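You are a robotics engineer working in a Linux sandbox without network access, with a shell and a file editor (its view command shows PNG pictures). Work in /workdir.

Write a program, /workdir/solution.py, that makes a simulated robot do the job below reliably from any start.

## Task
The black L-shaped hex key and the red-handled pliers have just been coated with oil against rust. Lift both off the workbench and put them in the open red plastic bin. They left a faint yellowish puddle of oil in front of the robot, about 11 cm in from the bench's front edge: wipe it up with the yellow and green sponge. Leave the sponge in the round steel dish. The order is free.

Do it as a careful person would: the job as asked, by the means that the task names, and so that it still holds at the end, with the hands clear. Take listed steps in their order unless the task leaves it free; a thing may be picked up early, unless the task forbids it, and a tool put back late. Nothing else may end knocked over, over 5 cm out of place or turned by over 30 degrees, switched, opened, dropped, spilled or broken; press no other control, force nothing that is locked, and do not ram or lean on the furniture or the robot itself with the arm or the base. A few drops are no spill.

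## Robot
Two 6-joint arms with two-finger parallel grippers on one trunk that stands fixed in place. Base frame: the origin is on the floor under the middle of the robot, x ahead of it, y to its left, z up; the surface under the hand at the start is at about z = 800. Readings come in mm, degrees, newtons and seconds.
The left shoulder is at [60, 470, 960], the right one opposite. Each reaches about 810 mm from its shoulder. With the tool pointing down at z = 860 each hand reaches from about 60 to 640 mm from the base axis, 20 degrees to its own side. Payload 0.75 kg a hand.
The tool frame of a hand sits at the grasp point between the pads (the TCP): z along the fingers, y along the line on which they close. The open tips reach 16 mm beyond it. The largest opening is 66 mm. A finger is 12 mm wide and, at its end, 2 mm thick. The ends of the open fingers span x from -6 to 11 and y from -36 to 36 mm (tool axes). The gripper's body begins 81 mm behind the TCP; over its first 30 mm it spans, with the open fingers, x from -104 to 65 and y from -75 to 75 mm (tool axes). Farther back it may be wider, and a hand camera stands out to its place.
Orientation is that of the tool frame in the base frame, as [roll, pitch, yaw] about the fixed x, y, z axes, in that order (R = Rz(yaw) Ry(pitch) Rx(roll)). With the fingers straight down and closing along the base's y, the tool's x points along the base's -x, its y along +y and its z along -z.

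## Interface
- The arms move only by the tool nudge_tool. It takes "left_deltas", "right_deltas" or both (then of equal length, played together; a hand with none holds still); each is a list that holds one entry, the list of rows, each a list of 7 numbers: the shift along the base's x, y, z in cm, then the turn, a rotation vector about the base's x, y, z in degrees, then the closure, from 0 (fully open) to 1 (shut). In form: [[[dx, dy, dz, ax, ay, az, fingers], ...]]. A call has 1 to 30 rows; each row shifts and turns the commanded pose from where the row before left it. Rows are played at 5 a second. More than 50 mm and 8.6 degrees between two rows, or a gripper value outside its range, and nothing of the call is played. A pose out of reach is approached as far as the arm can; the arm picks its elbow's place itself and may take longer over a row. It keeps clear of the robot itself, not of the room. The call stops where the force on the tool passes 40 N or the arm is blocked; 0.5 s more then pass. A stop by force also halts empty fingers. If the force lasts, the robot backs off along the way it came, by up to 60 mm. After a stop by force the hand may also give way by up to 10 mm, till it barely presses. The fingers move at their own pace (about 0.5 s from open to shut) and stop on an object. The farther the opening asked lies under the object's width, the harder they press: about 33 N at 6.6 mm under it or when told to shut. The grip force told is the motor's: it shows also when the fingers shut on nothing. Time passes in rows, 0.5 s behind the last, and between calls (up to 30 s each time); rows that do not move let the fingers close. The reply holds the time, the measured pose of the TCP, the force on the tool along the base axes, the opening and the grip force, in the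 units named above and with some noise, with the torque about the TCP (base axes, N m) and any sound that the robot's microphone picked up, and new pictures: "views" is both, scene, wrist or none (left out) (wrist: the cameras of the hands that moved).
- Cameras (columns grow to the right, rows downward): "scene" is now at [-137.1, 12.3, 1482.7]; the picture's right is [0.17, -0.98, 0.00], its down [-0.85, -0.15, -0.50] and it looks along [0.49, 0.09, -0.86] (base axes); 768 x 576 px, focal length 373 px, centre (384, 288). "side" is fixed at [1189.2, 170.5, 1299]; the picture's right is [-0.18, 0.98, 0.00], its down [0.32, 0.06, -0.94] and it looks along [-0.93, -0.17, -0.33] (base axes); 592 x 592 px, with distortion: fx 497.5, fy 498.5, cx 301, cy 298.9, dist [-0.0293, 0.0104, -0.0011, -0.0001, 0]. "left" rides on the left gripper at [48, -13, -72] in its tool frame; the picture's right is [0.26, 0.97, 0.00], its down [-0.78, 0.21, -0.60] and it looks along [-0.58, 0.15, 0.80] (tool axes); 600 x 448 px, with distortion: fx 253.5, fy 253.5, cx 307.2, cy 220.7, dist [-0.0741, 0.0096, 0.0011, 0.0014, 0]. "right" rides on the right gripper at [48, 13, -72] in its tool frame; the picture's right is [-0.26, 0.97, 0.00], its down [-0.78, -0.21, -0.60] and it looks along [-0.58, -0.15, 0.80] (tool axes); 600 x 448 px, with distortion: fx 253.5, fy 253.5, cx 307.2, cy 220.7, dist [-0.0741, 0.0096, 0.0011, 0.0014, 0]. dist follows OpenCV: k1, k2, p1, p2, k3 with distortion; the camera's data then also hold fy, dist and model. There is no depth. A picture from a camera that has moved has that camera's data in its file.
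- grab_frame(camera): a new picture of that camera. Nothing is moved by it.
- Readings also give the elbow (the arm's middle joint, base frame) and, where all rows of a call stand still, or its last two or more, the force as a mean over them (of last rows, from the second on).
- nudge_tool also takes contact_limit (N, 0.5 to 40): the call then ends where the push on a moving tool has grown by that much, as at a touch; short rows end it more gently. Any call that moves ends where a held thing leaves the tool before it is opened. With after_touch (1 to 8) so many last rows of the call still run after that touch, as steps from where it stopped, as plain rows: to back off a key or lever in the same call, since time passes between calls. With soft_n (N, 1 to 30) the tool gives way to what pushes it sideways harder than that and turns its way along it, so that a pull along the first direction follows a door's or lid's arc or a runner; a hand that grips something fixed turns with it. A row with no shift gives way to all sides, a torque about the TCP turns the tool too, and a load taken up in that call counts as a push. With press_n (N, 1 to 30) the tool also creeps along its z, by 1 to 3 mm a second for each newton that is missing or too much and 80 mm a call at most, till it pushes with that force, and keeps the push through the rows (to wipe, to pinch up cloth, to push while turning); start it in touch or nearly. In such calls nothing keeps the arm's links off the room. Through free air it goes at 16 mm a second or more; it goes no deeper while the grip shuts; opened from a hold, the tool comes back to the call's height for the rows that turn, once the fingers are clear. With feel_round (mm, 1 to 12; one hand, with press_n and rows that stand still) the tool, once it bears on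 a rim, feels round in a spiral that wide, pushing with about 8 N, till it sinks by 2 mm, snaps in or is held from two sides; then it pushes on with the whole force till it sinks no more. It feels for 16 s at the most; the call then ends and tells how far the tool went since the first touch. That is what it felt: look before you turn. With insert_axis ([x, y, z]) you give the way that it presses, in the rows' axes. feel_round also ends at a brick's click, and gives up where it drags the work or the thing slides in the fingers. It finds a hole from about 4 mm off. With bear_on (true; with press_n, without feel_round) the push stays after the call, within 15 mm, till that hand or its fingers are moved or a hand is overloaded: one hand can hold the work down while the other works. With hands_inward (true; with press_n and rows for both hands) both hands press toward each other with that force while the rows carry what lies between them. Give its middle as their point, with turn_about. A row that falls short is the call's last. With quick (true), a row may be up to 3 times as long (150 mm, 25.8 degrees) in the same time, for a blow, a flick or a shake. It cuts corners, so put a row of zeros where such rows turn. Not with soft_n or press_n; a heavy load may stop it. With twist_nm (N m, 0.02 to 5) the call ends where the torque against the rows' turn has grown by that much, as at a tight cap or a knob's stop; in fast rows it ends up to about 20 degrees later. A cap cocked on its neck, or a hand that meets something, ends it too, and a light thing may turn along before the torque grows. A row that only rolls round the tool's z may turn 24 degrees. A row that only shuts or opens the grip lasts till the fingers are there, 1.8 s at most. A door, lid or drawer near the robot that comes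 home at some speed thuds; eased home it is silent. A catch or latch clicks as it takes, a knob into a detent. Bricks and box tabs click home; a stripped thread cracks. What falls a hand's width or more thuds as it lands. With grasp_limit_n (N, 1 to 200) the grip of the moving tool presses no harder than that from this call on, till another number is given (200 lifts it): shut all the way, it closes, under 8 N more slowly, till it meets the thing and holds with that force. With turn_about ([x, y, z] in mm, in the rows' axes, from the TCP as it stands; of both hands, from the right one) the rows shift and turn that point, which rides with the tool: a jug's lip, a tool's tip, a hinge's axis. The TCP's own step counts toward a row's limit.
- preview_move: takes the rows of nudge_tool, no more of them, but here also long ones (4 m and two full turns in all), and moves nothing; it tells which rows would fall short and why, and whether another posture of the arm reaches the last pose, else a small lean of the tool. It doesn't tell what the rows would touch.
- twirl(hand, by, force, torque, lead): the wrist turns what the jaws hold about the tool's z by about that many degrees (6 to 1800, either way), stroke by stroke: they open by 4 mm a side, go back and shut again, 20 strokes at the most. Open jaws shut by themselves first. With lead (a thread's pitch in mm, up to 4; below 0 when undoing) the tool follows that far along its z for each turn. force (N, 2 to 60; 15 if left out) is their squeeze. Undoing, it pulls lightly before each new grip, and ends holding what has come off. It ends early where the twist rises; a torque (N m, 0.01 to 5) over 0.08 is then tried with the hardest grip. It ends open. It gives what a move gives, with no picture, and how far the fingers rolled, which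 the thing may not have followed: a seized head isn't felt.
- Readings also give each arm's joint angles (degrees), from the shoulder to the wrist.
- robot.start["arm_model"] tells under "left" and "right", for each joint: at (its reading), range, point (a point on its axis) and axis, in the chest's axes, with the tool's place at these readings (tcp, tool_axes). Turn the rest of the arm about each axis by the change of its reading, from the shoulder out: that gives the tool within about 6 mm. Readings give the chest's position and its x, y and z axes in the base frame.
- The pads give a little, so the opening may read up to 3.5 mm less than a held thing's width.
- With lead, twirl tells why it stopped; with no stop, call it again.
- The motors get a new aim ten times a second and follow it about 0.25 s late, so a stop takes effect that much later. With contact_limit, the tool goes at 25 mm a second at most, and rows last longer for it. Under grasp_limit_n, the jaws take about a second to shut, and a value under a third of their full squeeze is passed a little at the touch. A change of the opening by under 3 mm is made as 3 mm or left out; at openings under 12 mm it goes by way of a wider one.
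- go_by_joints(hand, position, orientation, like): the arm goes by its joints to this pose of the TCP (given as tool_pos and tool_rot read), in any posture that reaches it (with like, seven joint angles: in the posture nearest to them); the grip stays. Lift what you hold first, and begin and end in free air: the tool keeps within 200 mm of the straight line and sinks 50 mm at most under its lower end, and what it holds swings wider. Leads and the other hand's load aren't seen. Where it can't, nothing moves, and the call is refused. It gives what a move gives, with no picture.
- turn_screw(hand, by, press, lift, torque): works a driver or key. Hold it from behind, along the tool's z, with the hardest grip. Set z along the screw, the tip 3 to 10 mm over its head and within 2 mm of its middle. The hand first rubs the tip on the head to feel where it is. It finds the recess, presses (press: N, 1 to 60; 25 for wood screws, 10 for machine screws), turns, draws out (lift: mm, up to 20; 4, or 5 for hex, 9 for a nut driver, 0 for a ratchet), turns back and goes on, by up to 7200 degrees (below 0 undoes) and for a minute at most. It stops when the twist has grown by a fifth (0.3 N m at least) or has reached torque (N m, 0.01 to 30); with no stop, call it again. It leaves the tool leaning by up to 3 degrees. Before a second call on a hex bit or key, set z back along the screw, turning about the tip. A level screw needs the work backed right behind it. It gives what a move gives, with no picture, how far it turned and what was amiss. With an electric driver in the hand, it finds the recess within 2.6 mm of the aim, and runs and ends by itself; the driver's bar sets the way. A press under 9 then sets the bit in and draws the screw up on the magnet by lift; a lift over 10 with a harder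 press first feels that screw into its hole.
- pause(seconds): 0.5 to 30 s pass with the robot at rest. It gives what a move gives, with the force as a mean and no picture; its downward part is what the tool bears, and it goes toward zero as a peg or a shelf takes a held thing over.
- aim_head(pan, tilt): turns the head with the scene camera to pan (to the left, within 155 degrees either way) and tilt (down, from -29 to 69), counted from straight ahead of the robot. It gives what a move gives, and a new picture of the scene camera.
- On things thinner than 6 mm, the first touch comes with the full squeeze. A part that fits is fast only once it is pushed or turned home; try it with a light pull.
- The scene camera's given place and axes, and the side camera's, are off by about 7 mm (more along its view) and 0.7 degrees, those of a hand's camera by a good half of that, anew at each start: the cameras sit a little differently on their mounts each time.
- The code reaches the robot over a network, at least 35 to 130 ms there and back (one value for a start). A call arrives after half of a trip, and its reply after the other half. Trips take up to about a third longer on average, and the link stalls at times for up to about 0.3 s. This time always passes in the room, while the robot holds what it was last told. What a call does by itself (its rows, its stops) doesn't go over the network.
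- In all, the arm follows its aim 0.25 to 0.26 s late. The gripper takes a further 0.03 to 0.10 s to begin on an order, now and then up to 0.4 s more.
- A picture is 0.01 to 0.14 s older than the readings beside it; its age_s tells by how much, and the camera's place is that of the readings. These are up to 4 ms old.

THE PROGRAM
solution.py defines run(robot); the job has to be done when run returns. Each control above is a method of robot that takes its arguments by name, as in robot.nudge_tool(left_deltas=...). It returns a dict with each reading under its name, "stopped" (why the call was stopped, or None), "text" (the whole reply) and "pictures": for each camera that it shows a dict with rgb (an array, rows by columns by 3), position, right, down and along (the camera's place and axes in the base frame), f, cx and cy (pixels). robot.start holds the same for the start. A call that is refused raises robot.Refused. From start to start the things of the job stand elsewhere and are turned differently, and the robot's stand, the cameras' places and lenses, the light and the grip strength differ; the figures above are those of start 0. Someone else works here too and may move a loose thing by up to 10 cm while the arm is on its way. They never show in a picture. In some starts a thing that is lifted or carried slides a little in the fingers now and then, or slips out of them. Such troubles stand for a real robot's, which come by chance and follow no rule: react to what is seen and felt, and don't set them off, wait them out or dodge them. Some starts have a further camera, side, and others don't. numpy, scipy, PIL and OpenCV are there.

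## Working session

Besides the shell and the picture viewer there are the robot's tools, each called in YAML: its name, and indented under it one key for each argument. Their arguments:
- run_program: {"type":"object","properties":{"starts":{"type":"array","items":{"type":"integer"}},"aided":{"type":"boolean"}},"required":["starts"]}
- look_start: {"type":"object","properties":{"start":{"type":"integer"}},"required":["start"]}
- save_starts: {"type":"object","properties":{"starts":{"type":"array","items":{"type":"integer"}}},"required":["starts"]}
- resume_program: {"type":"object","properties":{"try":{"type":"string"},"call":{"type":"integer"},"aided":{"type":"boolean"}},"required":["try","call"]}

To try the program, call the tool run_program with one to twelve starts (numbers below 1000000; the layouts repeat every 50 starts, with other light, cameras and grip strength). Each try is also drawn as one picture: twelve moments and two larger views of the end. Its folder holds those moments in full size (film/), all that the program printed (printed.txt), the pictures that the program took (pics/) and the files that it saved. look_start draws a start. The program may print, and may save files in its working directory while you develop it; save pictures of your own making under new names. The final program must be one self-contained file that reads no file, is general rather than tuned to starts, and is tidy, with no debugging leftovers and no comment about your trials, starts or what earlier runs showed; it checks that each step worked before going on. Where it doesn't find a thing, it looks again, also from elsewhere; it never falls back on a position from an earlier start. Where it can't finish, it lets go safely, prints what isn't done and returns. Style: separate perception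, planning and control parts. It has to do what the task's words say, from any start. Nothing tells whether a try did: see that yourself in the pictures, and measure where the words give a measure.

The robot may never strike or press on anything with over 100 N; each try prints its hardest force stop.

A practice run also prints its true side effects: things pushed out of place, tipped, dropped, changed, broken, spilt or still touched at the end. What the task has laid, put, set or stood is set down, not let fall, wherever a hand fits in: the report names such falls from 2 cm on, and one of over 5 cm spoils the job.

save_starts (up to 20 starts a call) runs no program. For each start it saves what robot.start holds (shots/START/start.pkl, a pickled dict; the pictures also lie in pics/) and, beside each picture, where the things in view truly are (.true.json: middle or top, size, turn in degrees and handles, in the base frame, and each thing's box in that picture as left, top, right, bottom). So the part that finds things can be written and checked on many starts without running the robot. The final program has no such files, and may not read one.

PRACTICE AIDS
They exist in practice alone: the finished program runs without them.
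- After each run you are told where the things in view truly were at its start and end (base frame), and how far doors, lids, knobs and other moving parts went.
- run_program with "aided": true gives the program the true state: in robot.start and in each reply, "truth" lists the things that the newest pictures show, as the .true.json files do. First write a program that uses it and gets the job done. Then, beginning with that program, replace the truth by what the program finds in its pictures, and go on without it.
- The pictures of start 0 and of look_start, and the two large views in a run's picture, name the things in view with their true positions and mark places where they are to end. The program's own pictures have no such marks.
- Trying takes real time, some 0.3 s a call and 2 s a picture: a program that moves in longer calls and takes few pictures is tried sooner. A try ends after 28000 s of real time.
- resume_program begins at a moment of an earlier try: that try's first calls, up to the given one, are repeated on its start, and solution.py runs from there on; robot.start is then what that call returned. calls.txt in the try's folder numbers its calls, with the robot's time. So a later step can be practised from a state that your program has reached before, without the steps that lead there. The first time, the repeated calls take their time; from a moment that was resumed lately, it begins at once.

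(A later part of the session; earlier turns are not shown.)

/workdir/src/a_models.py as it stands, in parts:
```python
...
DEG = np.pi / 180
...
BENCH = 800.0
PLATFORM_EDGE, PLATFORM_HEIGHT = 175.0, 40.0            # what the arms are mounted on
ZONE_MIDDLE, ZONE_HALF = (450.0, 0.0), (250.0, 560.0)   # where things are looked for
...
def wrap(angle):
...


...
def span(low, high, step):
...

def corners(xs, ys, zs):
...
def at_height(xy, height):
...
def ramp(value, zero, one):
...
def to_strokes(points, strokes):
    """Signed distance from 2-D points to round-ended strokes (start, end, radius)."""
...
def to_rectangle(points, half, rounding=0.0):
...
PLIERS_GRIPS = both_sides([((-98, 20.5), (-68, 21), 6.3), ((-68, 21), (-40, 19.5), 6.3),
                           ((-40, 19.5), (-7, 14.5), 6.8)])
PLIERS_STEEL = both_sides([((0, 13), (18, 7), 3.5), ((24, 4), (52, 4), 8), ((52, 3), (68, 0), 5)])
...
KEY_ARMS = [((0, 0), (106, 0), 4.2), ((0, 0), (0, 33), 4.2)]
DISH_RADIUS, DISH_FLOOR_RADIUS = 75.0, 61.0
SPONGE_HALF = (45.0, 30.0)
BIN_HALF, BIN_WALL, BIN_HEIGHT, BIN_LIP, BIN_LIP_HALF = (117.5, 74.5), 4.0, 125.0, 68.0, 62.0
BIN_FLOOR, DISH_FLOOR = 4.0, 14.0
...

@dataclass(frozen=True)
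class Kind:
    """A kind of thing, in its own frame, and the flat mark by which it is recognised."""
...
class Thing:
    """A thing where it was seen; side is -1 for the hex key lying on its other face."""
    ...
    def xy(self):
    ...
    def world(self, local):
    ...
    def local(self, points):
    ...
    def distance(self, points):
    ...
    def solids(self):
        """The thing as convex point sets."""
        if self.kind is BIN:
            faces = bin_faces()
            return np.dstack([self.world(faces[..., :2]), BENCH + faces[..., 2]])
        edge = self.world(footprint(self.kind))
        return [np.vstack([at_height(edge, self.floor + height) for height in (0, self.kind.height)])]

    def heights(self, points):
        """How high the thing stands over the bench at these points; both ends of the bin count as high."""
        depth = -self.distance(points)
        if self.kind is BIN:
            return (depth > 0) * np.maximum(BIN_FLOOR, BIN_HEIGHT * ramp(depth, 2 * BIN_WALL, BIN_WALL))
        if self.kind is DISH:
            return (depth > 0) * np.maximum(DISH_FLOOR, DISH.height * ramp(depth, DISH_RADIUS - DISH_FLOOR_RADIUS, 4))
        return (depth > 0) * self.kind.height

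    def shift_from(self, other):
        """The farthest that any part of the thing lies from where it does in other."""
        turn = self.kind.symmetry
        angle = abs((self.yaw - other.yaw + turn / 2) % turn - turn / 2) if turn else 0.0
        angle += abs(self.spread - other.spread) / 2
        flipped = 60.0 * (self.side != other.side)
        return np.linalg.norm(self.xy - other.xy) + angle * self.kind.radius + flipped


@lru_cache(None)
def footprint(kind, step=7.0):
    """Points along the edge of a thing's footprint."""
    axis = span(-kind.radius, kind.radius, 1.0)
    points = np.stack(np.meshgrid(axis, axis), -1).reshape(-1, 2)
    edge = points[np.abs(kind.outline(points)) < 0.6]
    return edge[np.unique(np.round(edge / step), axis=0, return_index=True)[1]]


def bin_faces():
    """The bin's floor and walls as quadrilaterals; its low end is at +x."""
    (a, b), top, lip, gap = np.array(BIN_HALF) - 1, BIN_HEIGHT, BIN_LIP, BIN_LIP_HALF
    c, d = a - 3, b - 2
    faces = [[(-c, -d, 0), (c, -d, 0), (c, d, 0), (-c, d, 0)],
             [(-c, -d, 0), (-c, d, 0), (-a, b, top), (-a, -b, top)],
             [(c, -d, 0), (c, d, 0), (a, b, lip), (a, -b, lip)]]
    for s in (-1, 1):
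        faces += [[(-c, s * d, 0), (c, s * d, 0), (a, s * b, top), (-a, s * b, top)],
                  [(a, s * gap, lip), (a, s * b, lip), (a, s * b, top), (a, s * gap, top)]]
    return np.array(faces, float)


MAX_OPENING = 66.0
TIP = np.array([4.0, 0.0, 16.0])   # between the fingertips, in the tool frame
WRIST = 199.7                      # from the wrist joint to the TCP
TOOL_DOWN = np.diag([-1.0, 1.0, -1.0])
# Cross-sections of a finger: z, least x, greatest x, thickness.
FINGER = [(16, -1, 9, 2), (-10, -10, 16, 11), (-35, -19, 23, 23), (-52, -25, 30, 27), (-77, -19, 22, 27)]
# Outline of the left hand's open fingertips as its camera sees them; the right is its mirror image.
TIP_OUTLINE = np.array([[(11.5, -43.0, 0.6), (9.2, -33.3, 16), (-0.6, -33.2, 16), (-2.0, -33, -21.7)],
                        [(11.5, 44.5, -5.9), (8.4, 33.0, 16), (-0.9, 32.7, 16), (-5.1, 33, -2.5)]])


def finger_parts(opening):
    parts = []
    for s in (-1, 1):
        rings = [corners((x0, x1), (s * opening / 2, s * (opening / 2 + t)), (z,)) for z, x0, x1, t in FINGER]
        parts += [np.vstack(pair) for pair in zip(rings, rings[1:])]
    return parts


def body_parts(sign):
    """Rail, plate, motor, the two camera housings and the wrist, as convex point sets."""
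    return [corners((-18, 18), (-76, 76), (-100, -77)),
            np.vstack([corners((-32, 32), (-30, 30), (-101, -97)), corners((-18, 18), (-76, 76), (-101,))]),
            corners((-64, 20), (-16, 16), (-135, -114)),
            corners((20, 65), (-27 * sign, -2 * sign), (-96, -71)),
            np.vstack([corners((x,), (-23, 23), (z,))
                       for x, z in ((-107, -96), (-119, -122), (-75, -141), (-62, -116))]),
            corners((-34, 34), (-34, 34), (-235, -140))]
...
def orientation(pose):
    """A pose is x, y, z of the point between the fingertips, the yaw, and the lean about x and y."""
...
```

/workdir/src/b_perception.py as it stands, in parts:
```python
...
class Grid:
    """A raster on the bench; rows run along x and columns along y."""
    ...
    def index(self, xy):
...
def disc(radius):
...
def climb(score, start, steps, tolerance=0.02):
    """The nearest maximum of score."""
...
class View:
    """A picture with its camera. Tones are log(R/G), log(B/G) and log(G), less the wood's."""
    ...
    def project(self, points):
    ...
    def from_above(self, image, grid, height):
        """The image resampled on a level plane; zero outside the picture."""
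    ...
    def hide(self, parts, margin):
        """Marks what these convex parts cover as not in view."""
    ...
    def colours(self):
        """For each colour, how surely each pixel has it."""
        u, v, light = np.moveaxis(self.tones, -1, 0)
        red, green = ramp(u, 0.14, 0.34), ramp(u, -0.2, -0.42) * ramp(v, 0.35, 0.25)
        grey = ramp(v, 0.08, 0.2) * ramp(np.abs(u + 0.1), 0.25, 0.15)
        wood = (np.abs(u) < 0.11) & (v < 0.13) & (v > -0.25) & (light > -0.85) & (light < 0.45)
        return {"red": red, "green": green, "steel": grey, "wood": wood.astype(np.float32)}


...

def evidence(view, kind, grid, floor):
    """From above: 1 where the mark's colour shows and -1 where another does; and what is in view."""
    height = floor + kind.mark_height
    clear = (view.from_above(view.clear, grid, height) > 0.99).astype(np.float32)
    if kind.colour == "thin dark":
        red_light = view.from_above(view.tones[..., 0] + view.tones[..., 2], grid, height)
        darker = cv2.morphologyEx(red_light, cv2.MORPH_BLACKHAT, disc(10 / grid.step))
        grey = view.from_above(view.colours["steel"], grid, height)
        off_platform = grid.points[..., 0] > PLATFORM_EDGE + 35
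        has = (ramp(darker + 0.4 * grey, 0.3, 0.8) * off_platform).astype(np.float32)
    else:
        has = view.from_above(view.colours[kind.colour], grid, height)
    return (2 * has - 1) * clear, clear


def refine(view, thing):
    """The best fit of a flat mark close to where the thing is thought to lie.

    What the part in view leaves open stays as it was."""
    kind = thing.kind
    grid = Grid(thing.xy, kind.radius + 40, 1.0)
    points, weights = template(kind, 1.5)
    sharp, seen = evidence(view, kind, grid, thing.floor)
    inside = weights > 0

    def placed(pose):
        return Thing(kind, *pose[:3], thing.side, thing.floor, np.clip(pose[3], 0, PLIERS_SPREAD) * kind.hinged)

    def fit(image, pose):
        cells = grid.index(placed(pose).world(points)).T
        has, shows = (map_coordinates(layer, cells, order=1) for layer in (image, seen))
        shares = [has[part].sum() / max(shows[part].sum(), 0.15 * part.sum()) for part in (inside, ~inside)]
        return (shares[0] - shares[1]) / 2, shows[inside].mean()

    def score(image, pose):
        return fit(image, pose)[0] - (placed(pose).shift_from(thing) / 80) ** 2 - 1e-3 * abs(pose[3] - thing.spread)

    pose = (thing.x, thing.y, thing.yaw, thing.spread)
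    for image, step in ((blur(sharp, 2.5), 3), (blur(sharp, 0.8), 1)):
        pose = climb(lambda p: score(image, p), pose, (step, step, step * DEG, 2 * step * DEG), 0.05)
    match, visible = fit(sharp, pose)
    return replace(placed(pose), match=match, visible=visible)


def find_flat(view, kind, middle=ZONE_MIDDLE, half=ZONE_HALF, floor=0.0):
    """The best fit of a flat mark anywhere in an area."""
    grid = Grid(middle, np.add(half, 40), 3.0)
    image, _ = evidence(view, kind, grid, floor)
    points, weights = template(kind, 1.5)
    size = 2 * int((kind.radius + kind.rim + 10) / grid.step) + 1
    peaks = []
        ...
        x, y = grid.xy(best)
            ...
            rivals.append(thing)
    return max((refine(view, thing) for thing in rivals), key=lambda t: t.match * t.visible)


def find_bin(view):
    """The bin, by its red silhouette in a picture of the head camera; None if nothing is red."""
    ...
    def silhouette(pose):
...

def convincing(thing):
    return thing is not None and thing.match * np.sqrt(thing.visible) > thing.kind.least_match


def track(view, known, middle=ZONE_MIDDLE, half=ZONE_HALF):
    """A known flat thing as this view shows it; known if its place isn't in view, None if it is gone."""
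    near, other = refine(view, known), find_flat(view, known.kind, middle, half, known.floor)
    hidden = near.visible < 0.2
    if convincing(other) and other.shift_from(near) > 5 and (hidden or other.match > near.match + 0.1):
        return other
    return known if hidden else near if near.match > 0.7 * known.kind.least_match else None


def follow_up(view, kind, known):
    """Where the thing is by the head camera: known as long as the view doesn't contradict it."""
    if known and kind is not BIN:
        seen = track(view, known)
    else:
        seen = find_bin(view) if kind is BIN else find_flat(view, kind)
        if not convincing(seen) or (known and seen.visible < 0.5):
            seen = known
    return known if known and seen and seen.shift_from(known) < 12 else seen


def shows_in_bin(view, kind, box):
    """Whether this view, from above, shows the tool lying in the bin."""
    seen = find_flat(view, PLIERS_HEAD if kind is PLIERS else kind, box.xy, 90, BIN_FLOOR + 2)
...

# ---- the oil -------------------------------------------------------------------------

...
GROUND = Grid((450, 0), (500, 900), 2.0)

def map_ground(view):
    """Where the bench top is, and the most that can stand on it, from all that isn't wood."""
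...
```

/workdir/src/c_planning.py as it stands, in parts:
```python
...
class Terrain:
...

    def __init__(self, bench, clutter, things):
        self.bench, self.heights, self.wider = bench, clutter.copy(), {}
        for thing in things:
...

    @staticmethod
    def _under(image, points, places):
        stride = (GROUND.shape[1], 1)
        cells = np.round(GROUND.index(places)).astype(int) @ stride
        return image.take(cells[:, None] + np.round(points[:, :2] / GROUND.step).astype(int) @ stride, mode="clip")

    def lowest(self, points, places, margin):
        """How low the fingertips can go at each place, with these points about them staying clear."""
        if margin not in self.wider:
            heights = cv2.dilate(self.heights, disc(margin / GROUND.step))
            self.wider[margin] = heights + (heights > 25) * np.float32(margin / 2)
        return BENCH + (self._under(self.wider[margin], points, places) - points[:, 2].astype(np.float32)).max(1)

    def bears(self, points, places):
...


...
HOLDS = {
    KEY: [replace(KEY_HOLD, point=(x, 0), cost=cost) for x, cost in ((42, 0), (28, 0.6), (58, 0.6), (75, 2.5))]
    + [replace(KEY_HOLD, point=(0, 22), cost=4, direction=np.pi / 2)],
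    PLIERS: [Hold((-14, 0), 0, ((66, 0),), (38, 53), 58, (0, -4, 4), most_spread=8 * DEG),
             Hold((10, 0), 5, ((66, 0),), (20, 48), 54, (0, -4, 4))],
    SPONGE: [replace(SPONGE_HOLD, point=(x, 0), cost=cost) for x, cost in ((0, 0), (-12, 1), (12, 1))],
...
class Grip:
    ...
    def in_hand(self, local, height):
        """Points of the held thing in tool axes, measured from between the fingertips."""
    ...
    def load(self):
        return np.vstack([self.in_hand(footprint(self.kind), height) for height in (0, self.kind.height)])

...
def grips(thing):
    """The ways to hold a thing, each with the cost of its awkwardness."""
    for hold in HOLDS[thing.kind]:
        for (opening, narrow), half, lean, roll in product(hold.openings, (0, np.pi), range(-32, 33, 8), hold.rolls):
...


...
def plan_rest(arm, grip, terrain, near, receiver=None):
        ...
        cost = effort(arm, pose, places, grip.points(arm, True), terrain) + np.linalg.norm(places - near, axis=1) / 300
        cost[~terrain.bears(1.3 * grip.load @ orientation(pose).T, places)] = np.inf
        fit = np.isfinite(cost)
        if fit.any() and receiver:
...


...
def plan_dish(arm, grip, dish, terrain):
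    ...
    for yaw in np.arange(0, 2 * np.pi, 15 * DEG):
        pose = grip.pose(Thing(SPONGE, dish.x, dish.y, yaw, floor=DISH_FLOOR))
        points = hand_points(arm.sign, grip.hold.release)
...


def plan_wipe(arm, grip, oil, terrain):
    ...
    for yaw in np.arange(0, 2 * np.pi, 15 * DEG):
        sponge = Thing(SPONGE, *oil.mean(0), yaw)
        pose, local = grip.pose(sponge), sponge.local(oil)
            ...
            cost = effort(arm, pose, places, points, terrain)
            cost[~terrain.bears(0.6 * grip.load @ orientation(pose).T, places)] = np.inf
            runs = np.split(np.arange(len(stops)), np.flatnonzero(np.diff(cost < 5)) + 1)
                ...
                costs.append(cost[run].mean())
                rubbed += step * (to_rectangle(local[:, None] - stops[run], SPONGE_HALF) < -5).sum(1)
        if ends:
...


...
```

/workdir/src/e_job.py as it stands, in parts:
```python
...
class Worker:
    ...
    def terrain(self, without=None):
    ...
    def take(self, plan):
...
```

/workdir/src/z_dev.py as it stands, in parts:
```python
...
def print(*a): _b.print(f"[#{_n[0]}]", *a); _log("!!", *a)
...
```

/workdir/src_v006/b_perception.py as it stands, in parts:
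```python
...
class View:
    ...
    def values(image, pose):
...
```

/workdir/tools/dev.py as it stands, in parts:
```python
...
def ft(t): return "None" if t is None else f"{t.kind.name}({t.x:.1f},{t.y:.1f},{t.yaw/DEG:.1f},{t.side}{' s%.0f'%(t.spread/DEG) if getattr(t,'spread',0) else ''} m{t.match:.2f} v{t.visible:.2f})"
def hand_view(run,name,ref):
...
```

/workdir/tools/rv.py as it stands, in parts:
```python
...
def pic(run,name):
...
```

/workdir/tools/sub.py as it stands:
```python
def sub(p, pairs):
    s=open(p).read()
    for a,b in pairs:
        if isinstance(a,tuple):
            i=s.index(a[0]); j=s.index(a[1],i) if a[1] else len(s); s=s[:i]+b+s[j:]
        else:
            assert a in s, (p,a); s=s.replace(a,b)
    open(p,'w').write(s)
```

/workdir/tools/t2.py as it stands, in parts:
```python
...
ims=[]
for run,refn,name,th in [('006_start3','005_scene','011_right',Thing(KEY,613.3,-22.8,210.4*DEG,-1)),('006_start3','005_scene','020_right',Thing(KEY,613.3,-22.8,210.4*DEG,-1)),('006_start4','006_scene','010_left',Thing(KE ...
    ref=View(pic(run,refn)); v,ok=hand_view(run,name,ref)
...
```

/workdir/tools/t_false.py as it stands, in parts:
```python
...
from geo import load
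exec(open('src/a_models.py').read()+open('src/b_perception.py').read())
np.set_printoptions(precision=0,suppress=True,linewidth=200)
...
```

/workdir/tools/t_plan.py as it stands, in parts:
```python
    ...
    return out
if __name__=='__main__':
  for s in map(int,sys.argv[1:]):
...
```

View /workdir/view/a.png

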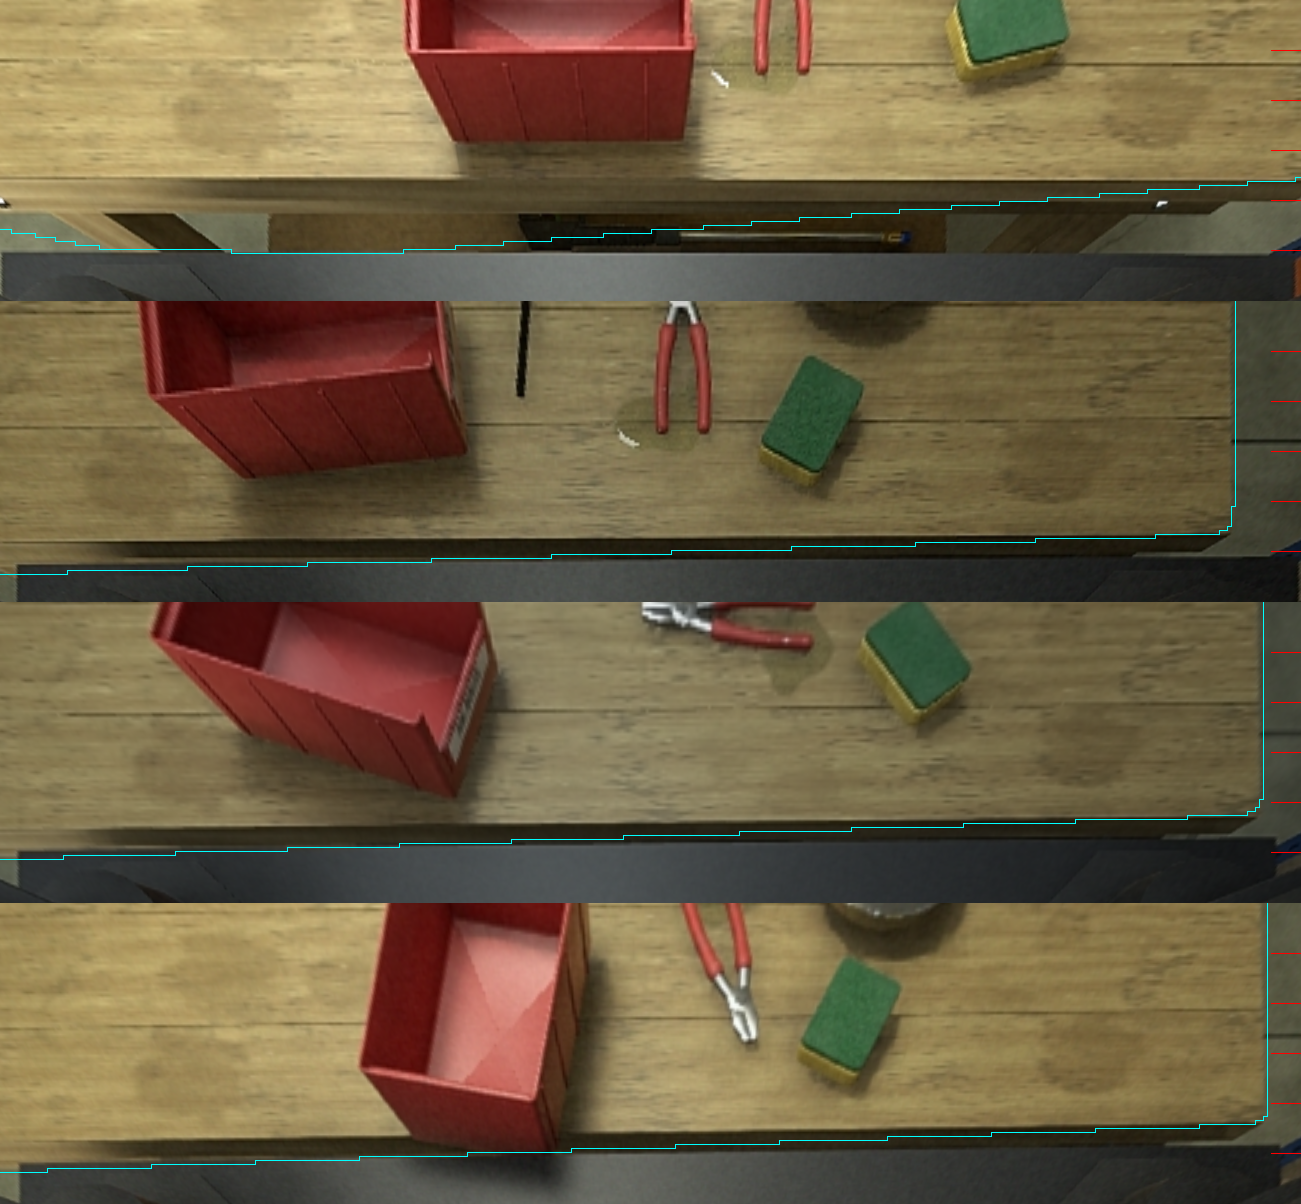

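```bash
cd /workdir; cp -r src src_v009; cat > /tmp/e.py <<'E'
import sys; sys.path.insert(0,'tools')
from sub import sub
sub('src/a_models.py',[
('SPONGE_HALF = (45.0, 30.0)\n',''),
(('@dataclass(frozen=True)\nclass Kind:','@dataclass(frozen=True)\nclass Thing:'),'''def bin_faces():
    """The bin's floor and walls as quadrilaterals; its low end is at +x."""
    (a, b), top, lip, gap = np.array(BIN_HALF) - 1, BIN_HEIGHT, BIN_LIP, BIN_LIP_HALF
    c, d = a - 3, b - 2
    faces = [[(-c, -d, 0), (c, -d, 0), (c, d, 0), (-c, d, 0)],
             [(-c, -d, 0), (-c, d, 0), (-a, b, top), (-a, -b, top)],
             [(c, -d, 0), (c, d, 0), (a, b, lip), (a, -b, lip)]]
    for s in (-1, 1):
        faces += [[(-c, s * d, 0), (c, s * d, 0), (a, s * b, top), (-a, s * b, top)],
                  [(a, s * gap, lip), (a, s * b, lip), (a, s * b, top), (a, s * gap, top)]]
    return np.array(faces, float)


@dataclass(frozen=True)
class Hold:
    """A part by which a thing may be held, in the thing's frame."""
    point: tuple
    cost: float
    openings: tuple            # of the fingers on the way in, each with its cost
    widths: tuple              # between which the fingers should come to rest
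    release: float             # opening that lets it go
    rolls: tuple = (0,)
    direction: float = 0.0
    squeeze: float = 0.0       # opening that is asked for
    height: float = 0.0        # of the fingertips over the thing's underside
    most_spread: float = np.inf


@dataclass(frozen=True)
class Mark:
    """The flat, coloured part by which a thing is recognised."""
    colour: str
    outline: object            # signed distance to it
    height: float
    rim: float = 6.0           # width of the band round it that must not have the colour
    hollow: float = np.inf     # deeper than this inside, it may be covered


@dataclass(frozen=True, eq=False)
class Kind:
    """A kind of thing in one posture, in its own frame. All postures of a kind count as equal."""
    name: str
    outline: object            # signed distance to its footprint
    height: float
    radius: float
    least_match: float
    mark: Mark = None
    blocks: tuple = ()         # coloured convex parts, for what is recognised by its silhouette
    holds: tuple = ()
    symmetry: float = 2 * np.pi
    handed: bool = False
    hinged: bool = False

    def __eq__(self, other):
        return isinstance(other, Kind) and self.name == other.name

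    def __hash__(self):
        return hash(self.name)

    @cached_property
    def footprint(self):
        """Points along the edge of the footprint."""
        axis = span(-self.radius, self.radius, 1.0)
        points = np.stack(np.meshgrid(axis, axis), -1).reshape(-1, 2)
        edge = points[np.abs(self.outline(points)) < 0.6]
        return edge[np.unique(np.round(edge / 7), axis=0, return_index=True)[1]]


def sponge_posture(half_width, height, green, yellow, hold, symmetry):
    """The sponge lying one way; green and yellow are the extents of its layers across and upward."""
    blocks = (("green", corners((-44.5, 44.5), *green)), ("yellow", corners((-44.5, 44.5), *yellow)))
    holds = tuple(replace(hold, point=(x, 0), cost=abs(x) / 12) for x in (0, -12, 12))
    return Kind("sponge", lambda p: to_rectangle(p, (45, half_width), 6), height, 55, 0.4,
                blocks=blocks, holds=holds, symmetry=symmetry)


KEY_HOLD = Hold((0, 22), 4, ((38, 0), (24, 1.5)), (5, 13), 22, (0, -8, 8, -16, 16), direction=np.pi / 2)
KEY_HOLDS = (KEY_HOLD, *(replace(KEY_HOLD, point=(x, 0), cost=cost, direction=0)
                         for x, cost in ((42, 0), (28, 0.6), (58, 0.6), (75, 2.5))))
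PLIERS_HOLDS = (Hold((-14, 0), 0, ((66, 0),), (38, 53), 58, (0, -4, 4), most_spread=8 * DEG),
                Hold((10, 0), 5, ((66, 0), (50, 2)), (20, 48), 54, (0, -4, 4)))
FLAT_HOLD = Hold((0, 0), 0, ((66, 0),), (20, 36), 66, squeeze=22, height=11)
EDGE_HOLD = Hold((0, 0), 0, ((54, 0),), (8, 26), 54, squeeze=8, height=20)

KEY = Kind("hex key", lambda p: to_strokes(p, KEY_ARMS), 9, 112, 0.48,
           Mark("thin dark", lambda p: to_strokes(p, KEY_ARMS), 4.5), holds=KEY_HOLDS, handed=True)
PLIERS = Kind("pliers", lambda p: to_strokes(p, PLIERS_GRIPS + PLIERS_STEEL), 17, 112, 0.3,
              Mark("red", lambda p: to_strokes(p, PLIERS_GRIPS), 8), holds=PLIERS_HOLDS, hinged=True)
PLIERS_ON_RED = replace(PLIERS, mark=Mark("steel", lambda p: to_strokes(p, PLIERS_STEEL), 8))
SPONGE = sponge_posture(30, 32, ((-29.5, 29.5), (24, 32)), ((-29.5, 29.5), (0, 24)), FLAT_HOLD, np.pi)
SPONGE_POSTURES = (SPONGE,
                   sponge_posture(30, 32, ((-29.5, 29.5), (0, 8)), ((-29.5, 29.5), (8, 32)), FLAT_HOLD, np.pi),
                   sponge_posture(16, 60, ((8, 16), (0, 59)), ((-16, 8), (0, 59)), EDGE_HOLD, 2 * np.pi))
DISH = Kind("dish", lambda p: np.linalg.norm(p, axis=-1) - DISH_RADIUS, 42, 76, 0.5,
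            Mark("steel", lambda p: np.linalg.norm(p, axis=-1) - DISH_RADIUS + 1, 42, rim=10, hollow=20), symmetry=0)
BIN = Kind("bin", lambda p: to_rectangle(p, BIN_HALF), BIN_HEIGHT, 140, 0.5,
           blocks=tuple(("red", face) for face in bin_faces()), symmetry=np.pi)


'''),
(('        if self.kind is BIN:\n            faces = bin_faces()','    def heights'),'''        if self.kind.blocks:
            return [np.c_[self.world(part[:, :2]), BENCH + self.floor + part[:, 2]] for _, part in self.kind.blocks]
        edge = self.world(self.kind.footprint)
        return [np.vstack([at_height(edge, self.floor + height) for height in (0, self.kind.height)])]

'''),
('flipped = 60.0 * (self.side != other.side)','flipped = 60.0 * (self.side != other.side or self.kind is not other.kind)'),
(('@lru_cache(None)\ndef footprint','MAX_OPENING = '),''),
])
sub('src/b_perception.py',[
('''        wood = (np.abs(u) < 0.11)''','''        yellow = ramp(v, -0.2, -0.36) * ramp(np.abs(u), 0.3, 0.2)
        wood = (np.abs(u) < 0.11)'''),
('"green": green, "steel"','"green": green, "yellow": yellow, "steel"'),
(('@lru_cache(None)\ndef template','def evidence'),'''@lru_cache(None)
def template(mark, radius):
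    """Points in and round a mark, with weights that sum to 1/2 and to -1/2."""
    axis = span(-radius - mark.rim, radius + mark.rim, 1.5)
    points = np.stack(np.meshgrid(axis, axis), -1).reshape(-1, 2)
    depth = mark.outline(points)
    inside, around = (depth < 0) & (depth > -mark.hollow), (depth > 0) & (depth < mark.rim)
    weights = inside / inside.sum() / 2 - around / around.sum() / 2
    return points[inside | around], weights[inside | around]


'''),
('def evidence(view, kind, grid, floor):','def evidence(view, mark, grid, floor):'),
('height = floor + kind.mark_height','height = floor + mark.height'),
('if kind.colour == "thin dark"','if mark.colour == "thin dark"'),
('view.colours[kind.colour], grid','view.colours[mark.colour], grid'),
('def refine(view, thing):','def refine_flat(view, thing):'),
('''    points, weights = template(kind, 1.5)
    sharp, seen = evidence(view, kind, grid, thing.floor)''','''    points, weights = template(kind.mark, kind.radius)
    sharp, seen = evidence(view, kind.mark, grid, thing.floor)'''),
('def find_flat(view, kind, middle=ZONE_MIDDLE, half=ZONE_HALF, floor=0.0):','def find_flat(view, kind, middle, half, floor):'),
('''    image, _ = evidence(view, kind, grid, floor)
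    points, weights = template(kind, 1.5)
    size = 2 * int((kind.radius + kind.rim + 10) / grid.step) + 1''','''    image, _ = evidence(view, kind.mark, grid, floor)
    points, weights = template(kind.mark, kind.radius)
    size = 2 * int((kind.radius + kind.mark.rim + 10) / grid.step) + 1'''),
('max((refine(view, thing) for thing in rivals)','max((refine_flat(view, thing) for thing in rivals)'),
(('def find_bin(view):','def convincing'),'''def refine_solid(view, thing, doubt=80.0, size=200):
    """The best fit of a thing's coloured silhouette within about doubt of where it is thought to lie."""
    colours = [colour for colour, _ in thing.kind.blocks]
    pixels = view.project(np.vstack(thing.solids()))
    zoom = size / (1.5 * np.ptp(pixels, axis=0).max() + 1)
    origin = (pixels.min(0) + pixels.max(0) - size / zoom) / 2
    to_window = np.array([[zoom, 0, -zoom * origin[0]], [0, zoom, -zoom * origin[1]]])
    clear = cv2.warpAffine(view.clear, to_window, (size, size))
    has = {colour: cv2.warpAffine(view.colours[colour], to_window, (size, size)) * clear for colour in colours}

    def placed(pose):
        return replace(thing, x=pose[0], y=pose[1], yaw=pose[2])

    def fit(pose):
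        """Agreeing less disagreeing pixels, those in view, and all of the silhouette."""
        parts, drawn = placed(pose).solids(), np.zeros((size, size), np.uint8)
        outward = parts[-1].mean(0) - parts[0].mean(0)
        face = max(parts[0] @ outward)
        for i in range(len(parts))[::1 if view.position @ outward > face else -1]:
            outline = cv2.convexHull(np.round((view.project(parts[i]) - origin) * zoom * 16).astype(np.int32))
            cv2.fillConvexPoly(drawn, outline, 1 + colours.index(colours[i]), shift=4)
        agreeing, in_view = sum(has[c][drawn == 1 + colours.index(c)].sum() for c in has), clear[drawn > 0].sum()
        return 2 * agreeing - in_view, in_view, np.count_nonzero(drawn)

    pose = (thing.x, thing.y, thing.yaw)
    area = fit(pose)[2] + 1
    for step in (doubt / 12, 2.0):
        pose = climb(lambda p: fit(p)[0] / area - (placed(pose=p).shift_from(thing) / doubt) ** 2 / 2,
                     pose, (step, step, step / thing.kind.radius), 0.15)
    balance, in_view, area = fit(pose)
    return replace(placed(pose), match=balance / max(in_view, sum(has.values()).sum(), 1), visible=in_view / (area + 1))


def find_solid(view, kind, middle, half, floor):
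    """The best fit of a silhouette, in any posture, to the largest patches of its colours."""
    grid = Grid(middle, half, 4.0)
    coloured = sum(view.colours[colour] for colour in dict(kind.blocks)) * view.clear
    patches = cv2.morphologyEx((view.from_above(coloured, grid, floor + kind.height / 2) > 0.5).astype(np.uint8),
                               cv2.MORPH_OPEN, disc(kind.radius / 30))
    _, _, stats, middles = cv2.connectedComponentsWithStats(patches)
    places = grid.xy(middles[1 + np.argsort(-stats[1:, cv2.CC_STAT_AREA])[:2], ::-1])
    fits = [refine_solid(view, Thing(posture, *place, yaw, floor=floor), 240, 80) for place, posture, yaw in
            product(places, SPONGE_POSTURES if kind == SPONGE else [kind], np.arange(0, 2 * np.pi, 45 * DEG))
            if yaw < posture.symmetry or kind is BIN]
    best = sorted(fits, key=lambda t: -t.match * t.visible)[:3]
    return max((refine_solid(view, thing) for thing in best), key=lambda t: t.match * t.visible, default=None)


def refine(view, thing):
    return (refine_solid if thing.kind.blocks else refine_flat)(view, thing)


def find(view, kind, middle=ZONE_MIDDLE, half=ZONE_HALF, floor=0.0):
    """The thing in an area, or None if nothing there is enough like it."""
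    thing = (find_solid if kind.blocks else find_flat)(view, kind, middle, half, floor)
    return thing if thing and thing.match * np.sqrt(thing.visible) > kind.least_match else None


'''),
(('def convincing','# ---- the oil'),'''def track(view, known, middle=ZONE_MIDDLE, half=ZONE_HALF):
    """A known thing as this view shows it; known if its place isn't in view, None if it is gone."""
    near, other = refine(view, known), find(view, known.kind, middle, half, known.floor)
    hidden = near.visible < 0.2
    if other and other.shift_from(near) > 5 and (hidden or other.match > near.match + 0.1):
        return other
    return known if hidden else near if near.match > 0.7 * known.kind.least_match else None


def follow_up(view, kind, known):
    """Where the thing is by the head camera: known as long as the view doesn't contradict it."""
    seen = track(view, known) if known else find(view, kind)
    return known if known and seen and seen.shift_from(known) < 12 else seen


def shows_in_bin(view, kind, box):
    """Whether this view, from above, shows the tool lying in the bin."""
    seen = find(view, PLIERS_ON_RED if kind is PLIERS else kind, box.xy, 90, BIN_FLOOR + 2)
    return bool(seen) and box.distance(seen.world((45, 0))) < -8


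'''),
('placed(pose=p)','placed(p)'),
(('def map_ground(view):',None),'''def front_edge(view):
    """The x of the bench's front edge, where its top gives way to something darker."""
    grid = Grid((300, 0), (140, 300), 2.0)
    light = view.from_above(view.tones[..., 2], grid, 0)
    profile = np.ma.median(np.ma.array(light, mask=view.from_above(view.clear, grid, 0) < 0.99), axis=1).filled(0)
    dark = np.convolve(profile < np.median(profile[-40:]) - 0.25, np.ones(5), "valid") == 5
    return grid.xy((np.flatnonzero(dark).max(initial=0) + 4, 0))[0]


def map_clutter(view, edge):
    """The most that can stand on the bench, from all that isn't wood."""
    coarse = Grid(GROUND.xy(np.array(GROUND.shape) // 2), (500, 900), 4.0)
    x, y = np.moveaxis(coarse.points, -1, 0)
    other = view.clear * (1 - view.colours["wood"]) * (view.tones[..., 2] < 0.3)
    other = cv2.morphologyEx(cv2.morphologyEx(other, cv2.MORPH_OPEN, disc(2)), cv2.MORPH_CLOSE, disc(5))
    standing = (x > edge + 25) & ((np.abs(y) < ZONE_HALF[1]) | (x > ZONE_MIDDLE[0]))
    heights = PLATFORM_HEIGHT * (x < PLATFORM_EDGE)
    for height in range(0, 300, 10):
        standing &= view.from_above(other, coarse, height) > 0.5
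        heights += 10 * standing
    return cv2.resize(heights.astype(np.float32), GROUND.shape[::-1], interpolation=cv2.INTER_NEAREST)
'''),
])
E
python3 /tmp/e.py; cat tools/geo.py | head -30; cat tools/rv.py | head -30; ls shots | tr '\n' ' '
```

```text
import numpy as np, cv2, pickle, json
def project(cam, P):
    P=np.asarray(P,float); d=P-np.asarray(cam['position'])
    z=d@np.asarray(cam['along']); x=d@np.asarray(cam['right'])/z; y=d@np.asarray(cam['down'])/z
    if cam.get('dist') is not None:
        k1,k2,p1,p2,k3=cam['dist']; r2=x*x+y*y; g=1+k1*r2+k2*r2*r2+k3*r2**3
        x,y=x*g+2*p1*x*y+p2*(r2+2*x*x), y*g+p1*(r2+2*y*y)+2*p2*x*y
    return np.stack([cam['f']*x+cam['cx'],cam.get('fy',cam['f'])*y+cam['cy']],-1)
def ortho(cam,x0,x1,y0,y1,res=1.0,z=800):
    xs=np.arange(x1,x0,-res); ys=np.arange(y1,y0,-res)
    X,Y=np.meshgrid(xs,ys,indexing='ij')
    uv=project(cam,np.stack([X,Y,np.full_like(X,z)],-1)).astype(np.float32)
    return cv2.remap(np.ascontiguousarray(cam['rgb']),uv[...,0],uv[...,1],cv2.INTER_CUBIC)
def load(s):
    d=pickle.load(open(f'/workdir/shots/{s}/start.pkl','rb'))
    T={}
    for c in d['pictures']:
        for t in json.load(open(f'/workdir/shots/{s}/pics/000_{c}.true.json'))['things']: T[t['name']]=t
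    return d,T
import json,cv2,numpy as np
def pic(run,name):
    j=json.load(open(f'/workdir/runs/{run}/pics/{name}.json')); j['rgb']=cv2.imread(f'/workdir/runs/{run}/pics/{name}.png')[...,::-1].copy(); return j
0 1 10 11 12 13 14 15 16 17 18 19 2 20 21 22 23 24 25 26 27 28 29 3 4 5 6 7 8 9 
```

```bash
cd /workdir; cat > /tmp/e.py <<'E'
import sys; sys.path.insert(0,'tools')
from sub import sub
sub('src/c_planning.py',[
(('@dataclass(frozen=True)\nclass Hold:','@dataclass(frozen=True)\nclass Grip:'),''),
('''    def __init__(self, bench, clutter, things):
        self.bench, self.heights, self.wider = bench, clutter.copy(), {}''','''    def __init__(self, edge, clutter, things):
        self.edge, self.heights, self.wider = edge, clutter.copy(), {}'''),
(('    @staticmethod\n    def _under','    def lowest'),''),
(('        return BENCH + (self._under(','@dataclass'),'''        stride = (GROUND.shape[1], 1)
        cells = np.round(GROUND.index(places)).astype(int) @ stride
        cells = cells[:, None] + np.round(points[:, :2] / GROUND.step).astype(int) @ stride
        return BENCH + (self.wider[margin].take(cells, mode="clip") - points[:, 2].astype(np.float32)).max(1)

    def from_edge(self, points, places):
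        """How far in from the bench's front edge all the points lie, at each place."""
        return places[:, 0] + points[:, 0].min() - self.edge


'''),
('self.in_hand(footprint(self.kind), height)','self.in_hand(self.kind.footprint, height)'),
('for hold in HOLDS[thing.kind]:','for hold in thing.kind.holds:'),
('''        cost[~terrain.bears(1.3 * grip.load @ orientation(pose).T, places)] = np.inf
''','''        inset = terrain.from_edge(grip.load @ orientation(pose).T, places)
        cost += np.where(inset > 5, 2 * ramp(inset, 40, 5), np.inf)
'''),
('cost[~terrain.bears(0.6 * grip.load @ orientation(pose).T, places)] = np.inf','cost[terrain.from_edge(grip.load @ orientation(pose).T, places) < -10] = np.inf'),
('Thing(SPONGE, dish.x, dish.y, yaw, floor=DISH_FLOOR)','Thing(grip.kind, dish.x, dish.y, yaw, floor=DISH_FLOOR)'),
('sponge = Thing(SPONGE, *oil.mean(0), yaw)','sponge = Thing(grip.kind, *oil.mean(0), yaw)'),
('(to_rectangle(local[:, None] - stops[run], SPONGE_HALF) < -5)','(grip.kind.outline(local[:, None] - stops[run]) < -5)'),
])
E
python3 /tmp/e.py; cat > tools/t_solid.py <<'E'
import sys,time; sys.path.insert(0,'tools')
from dev import *
from geo import load
def darkmask(v):
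    dark=cv2.morphologyEx(((v.tones[...,2]<-0.6)&(v.colours['red']<.3)&(v.colours['green']<.3)&(v.colours['yellow']<.3)).astype(np.uint8),cv2.MORPH_OPEN,disc(3))
    v.clear[cv2.dilate(dark,disc(2))>0]=0
def post(t): return '' if t is None or t.kind!=SPONGE else [k is t.kind for k in SPONGE_POSTURES].index(True)
if __name__=='__main__':
  for s in map(int,sys.argv[1:]):
    d,T=load(s); v=View(d['pictures']['scene']); darkmask(v)
    t0=time.time(); b=find(v,BIN); t1=time.time(); sp=find(v,SPONGE); t2=time.time()
    c=T['sponge']['corners']; e=np.diff(np.array(c)[:3,:2],axis=0); e=e[np.argmax(np.linalg.norm(e,axis=1))]; yaw=np.arctan2(e[1],e[0])
    o=f"{s:2d} edge {front_edge(v):.0f} "
    o+= f"bin d{b.xy-T['parts bin']['centre'][:2]} {wrap(b.yaw-(T['parts bin']['yaw']-90)*DEG)/DEG:.0f} m{b.match:.2f} v{b.visible:.2f} {t1-t0:.1f}s" if b else 'bin None'
    o+= f" | sponge p{post(sp)} d{sp.xy-T['sponge']['centre'][:2]} {wrap(2*(sp.yaw-yaw))/2/DEG:.0f} m{sp.match:.2f} v{sp.visible:.2f} {t2-t1:.1f}s" if sp else ' | sponge None'
    print(o,flush=True)
E
python3 tools/t_solid.py $(seq 0 29)
```

```text
 0 edge 194 bin d[6.79 1.43] -1 m0.95 v0.99 0.2s | sponge p0 d[ 3.55 -2.96] -2 m0.84 v0.98 0.3s
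 1 edge 188 bin d[1.59 2.68] 0 m0.97 v0.99 0.3s | sponge p0 d[ 3.61 -3.74] 2 m0.86 v0.99 0.3s
 2 edge 168 bin d[10.72  7.05] -0 m0.88 v1.00 0.3s | sponge p0 d[13.66  9.94] 1 m0.67 v1.00 0.3s
 3 edge 232 bin d[8.43 4.87] -0 m0.96 v0.99 0.3s | sponge p0 d[ 5.78 -3.75] -1 m0.73 v0.99 0.4s
 4 edge 168 bin d[13.96  0.31] 0 m0.97 v1.00 0.3s | sponge p0 d[ 11.58 -12.06] 0 m0.77 v1.00 0.3s
 5 edge 182 bin d[24.24  9.66] -179 m0.84 v0.99 0.3s | sponge p0 d[-4.19  9.4 ] 2 m0.75 v0.96 0.3s
 6 edge 258 bin d[ -6.06 -17.21] -174 m0.88 v0.96 0.3s | sponge p0 d[-11.04  -5.85] 0 m0.74 v0.97 0.5s
 7 edge 194 bin d[ 10.8  -10.06] -3 m0.89 v0.99 0.3s | sponge p0 d[  3.79 -11.26] -2 m0.71 v1.00 0.3s
 8 edge 184 bin d[-2.88 13.67] -0 m0.98 v0.99 0.3s | sponge p0 d[-2.74  5.32] 0 m0.86 v0.96 0.3s
 9 edge 232 bin d[18.73 10.69] 0 m0.97 v1.00 0.3s | sponge p0 d[13.89 -0.59] -1 m0.84 v0.99 0.3s
10 edge 224 bin d[-0.42  1.01] 3 m0.90 v0.94 0.2s | sponge p0 d[7.42 3.8 ] 3 m0.81 v1.00 0.3s
11 edge 266 bin d[-1.72 15.76] -1 m0.94 v0.98 0.3s | sponge p0 d[-4.62 12.36] 0 m0.73 v1.00 0.5s
12 edge 440 bin d[-12.68   1.62] -0 m0.98 v0.99 0.3s | sponge p0 d[-10.74  -1.72] 0 m0.73 v0.99 0.3s
13 edge 264 bin d[-5.94  0.72] -0 m0.90 v0.97 0.3s | sponge p0 d[0.68 1.29] -1 m0.70 v0.98 0.3s
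14 edge 192 bin d[5.98 4.68] 1 m0.96 v0.99 0.3s | sponge p0 d[ 6.23 -5.97] -0 m0.73 v1.00 0.3s
15 edge 186 bin d[-1.66 -0.06] 0 m0.96 v0.98 0.3s | sponge p0 d[ 1.41 -3.09] 1 m0.75 v0.99 0.3s
16 edge 178 bin d[-21.6    0.92] -180 m0.94 v0.93 0.3s | sponge p0 d[-13.17   7.56] -0 m0.69 v1.00 0.3s
17 edge 224 bin d[5.18 8.14] -0 m0.98 v0.98 0.3s | sponge p0 d[-3.81 -0.01] 1 m0.69 v1.00 0.4s
18 edge 264 bin d[-6.73 -0.15] -0 m0.92 v0.97 0.3s | sponge p0 d[0.52 1.08] 1 m0.77 v0.98 0.5s
19 edge 188 bin d[6.29 1.47] -1 m0.99 v0.95 0.2s | sponge p0 d[-0.2  -9.91] -0 m0.73 v1.00 0.3s
20 edge 216 bin d[ 4.71 -8.84] 1 m0.97 v0.98 0.3s | sponge p0 d[ -2.02 -12.79] -0 m0.76 v1.00 0.3s
21 edge 222 bin d[4.1  1.89] 1 m0.89 v0.98 0.2s | sponge p0 d[5.98 2.8 ] -0 m0.68 v0.99 0.3s
22 edge 186 bin d[-1.72 10.6 ] 1 m0.92 v0.97 0.3s | sponge p0 d[-0.24  8.29] -0 m0.76 v1.00 0.3s
23 edge 264 bin d[-1.79 -5.05] 2 m0.84 v0.97 0.3s | sponge p0 d[-4.68  1.71] 0 m0.78 v0.97 0.5s
24 edge 278 bin d[12.09  0.58] -1 m0.97 v0.97 0.2s | sponge p0 d[ 7.34 -1.28] -1 m0.71 v0.98 0.4s
25 edge 316 bin d[ 1.89 15.89] 1 m0.98 v0.93 0.2s | sponge p0 d[5.29 5.11] 2 m0.79 v0.99 0.2s
26 edge 216 bin d[-9.03 12.91] 0 m0.93 v0.98 0.2s | sponge p0 d[-7.56 13.95] 0 m0.70 v1.00 0.5s
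27 edge 168 bin d[-4.27  5.85] 0 m0.97 v1.00 0.3s | sponge p0 d[-5.41 -0.14] 1 m0.85 v1.00 0.3s
28 edge 190 bin d[ 7.9  23.01] -0 m0.93 v1.00 0.3s | sponge p0 d[ 3.28 12.4 ] -0 m0.81 v0.99 0.3s
29 edge 268 bin d[-2.83 -8.37] 1 m0.93 v0.95 0.3s | sponge p0 d[2.71 4.91] 0 m0.78 v1.00 0.3s
```

```bash
cd /workdir; cat > /tmp/t.py <<'E'
import sys; sys.path.insert(0,'tools')
from dev import *
from geo import load
from t_solid import darkmask,post
ims=[]
for s in range(30):
    d,T=load(s); v=View(d['pictures']['scene']); b=find(v,BIN)
    if b: v.hide(b.solids(),3)
    e=front_edge(v)
    g=Grid((250,0),(90,400),2.0); im=v.from_above(v.rgb,g,0)[...,::-1].copy(); i=int(np.clip((e-160)/2,0,90)); im[i,::4]=(255,255,0)
    im=im[::-1,::-1].copy(); cv2.putText(im,f"{s} {e:.0f}",(2,14),0,.5,(0,255,255)); ims.append(im)
cv2.imwrite('view/a.png',np.vstack([np.hstack(ims[i:i+3]) for i in range(0,30,3)]))
# on-edge sponge and others
ref=View(pic('009_start2','006_scene'))
for n in ('258_scene','260_scene','264_scene','286_scene'):
    v=View(pic('009_start2',n)); t=find(v,SPONGE); print(n,post(t),ft(t))
for n in ('218_right','222_right','225_right','261_right','289_right'):
    v,ok=hand_view('009_start2',n,ref); t=find(v,SPONGE,(370,-200),150); print(n,ok,post(t),ft(t))
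for run,r,names,xy in (('009_start3','005_scene',('156_scene','160_scene','152_right'),(550,-305)),('009_start1','006_scene',('224_scene','221_right'),(492,-205))):
    ref=View(pic(run,r))
    for n in names:
        v=View(pic(run,n)) if 'scene' in n else hand_view(run,n,ref)[0]
        t=find(v,SPONGE,floor=0); print(run,n,post(t),ft(t),ft(t and refine(v,replace(t,floor=14))))
E
python3 /tmp/t.py
```

```text
258_scene  None
260_scene  None
264_scene  None
286_scene  None
218_right True 0 sponge(376.5,-257.4,36.9,1 m0.91 v1.00)
222_right True 0 sponge(375.7,-256.9,36.6,1 m0.92 v0.79)
225_right True 0 sponge(375.8,-256.5,36.7,1 m0.91 v0.56)
261_right True 2 sponge(375.2,-142.4,38.0,1 m0.47 v1.00)
289_right True 2 sponge(375.1,-142.3,38.0,1 m0.49 v1.00)
009_start3 156_scene 0 sponge(580.3,-306.5,107.7,1 m0.67 v1.00) sponge(566.2,-300.8,108.1,1 m0.65 v1.00)
009_start3 160_scene 0 sponge(580.7,-306.7,-72.0,1 m0.67 v1.00) sponge(566.5,-301.0,-72.1,1 m0.65 v1.00)
009_start3 152_right 0 sponge(560.3,-297.4,-74.5,1 m0.72 v0.90) sponge(563.0,-300.9,-75.2,1 m0.83 v0.89)
009_start1 224_scene 0 sponge(518.1,-214.4,58.4,1 m0.67 v1.00) sponge(506.4,-209.1,58.5,1 m0.68 v1.00)
009_start1 221_right 0 sponge(511.2,-202.4,50.5,1 m0.81 v0.90) sponge(506.4,-206.4,53.6,1 m0.88 v0.84)
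```

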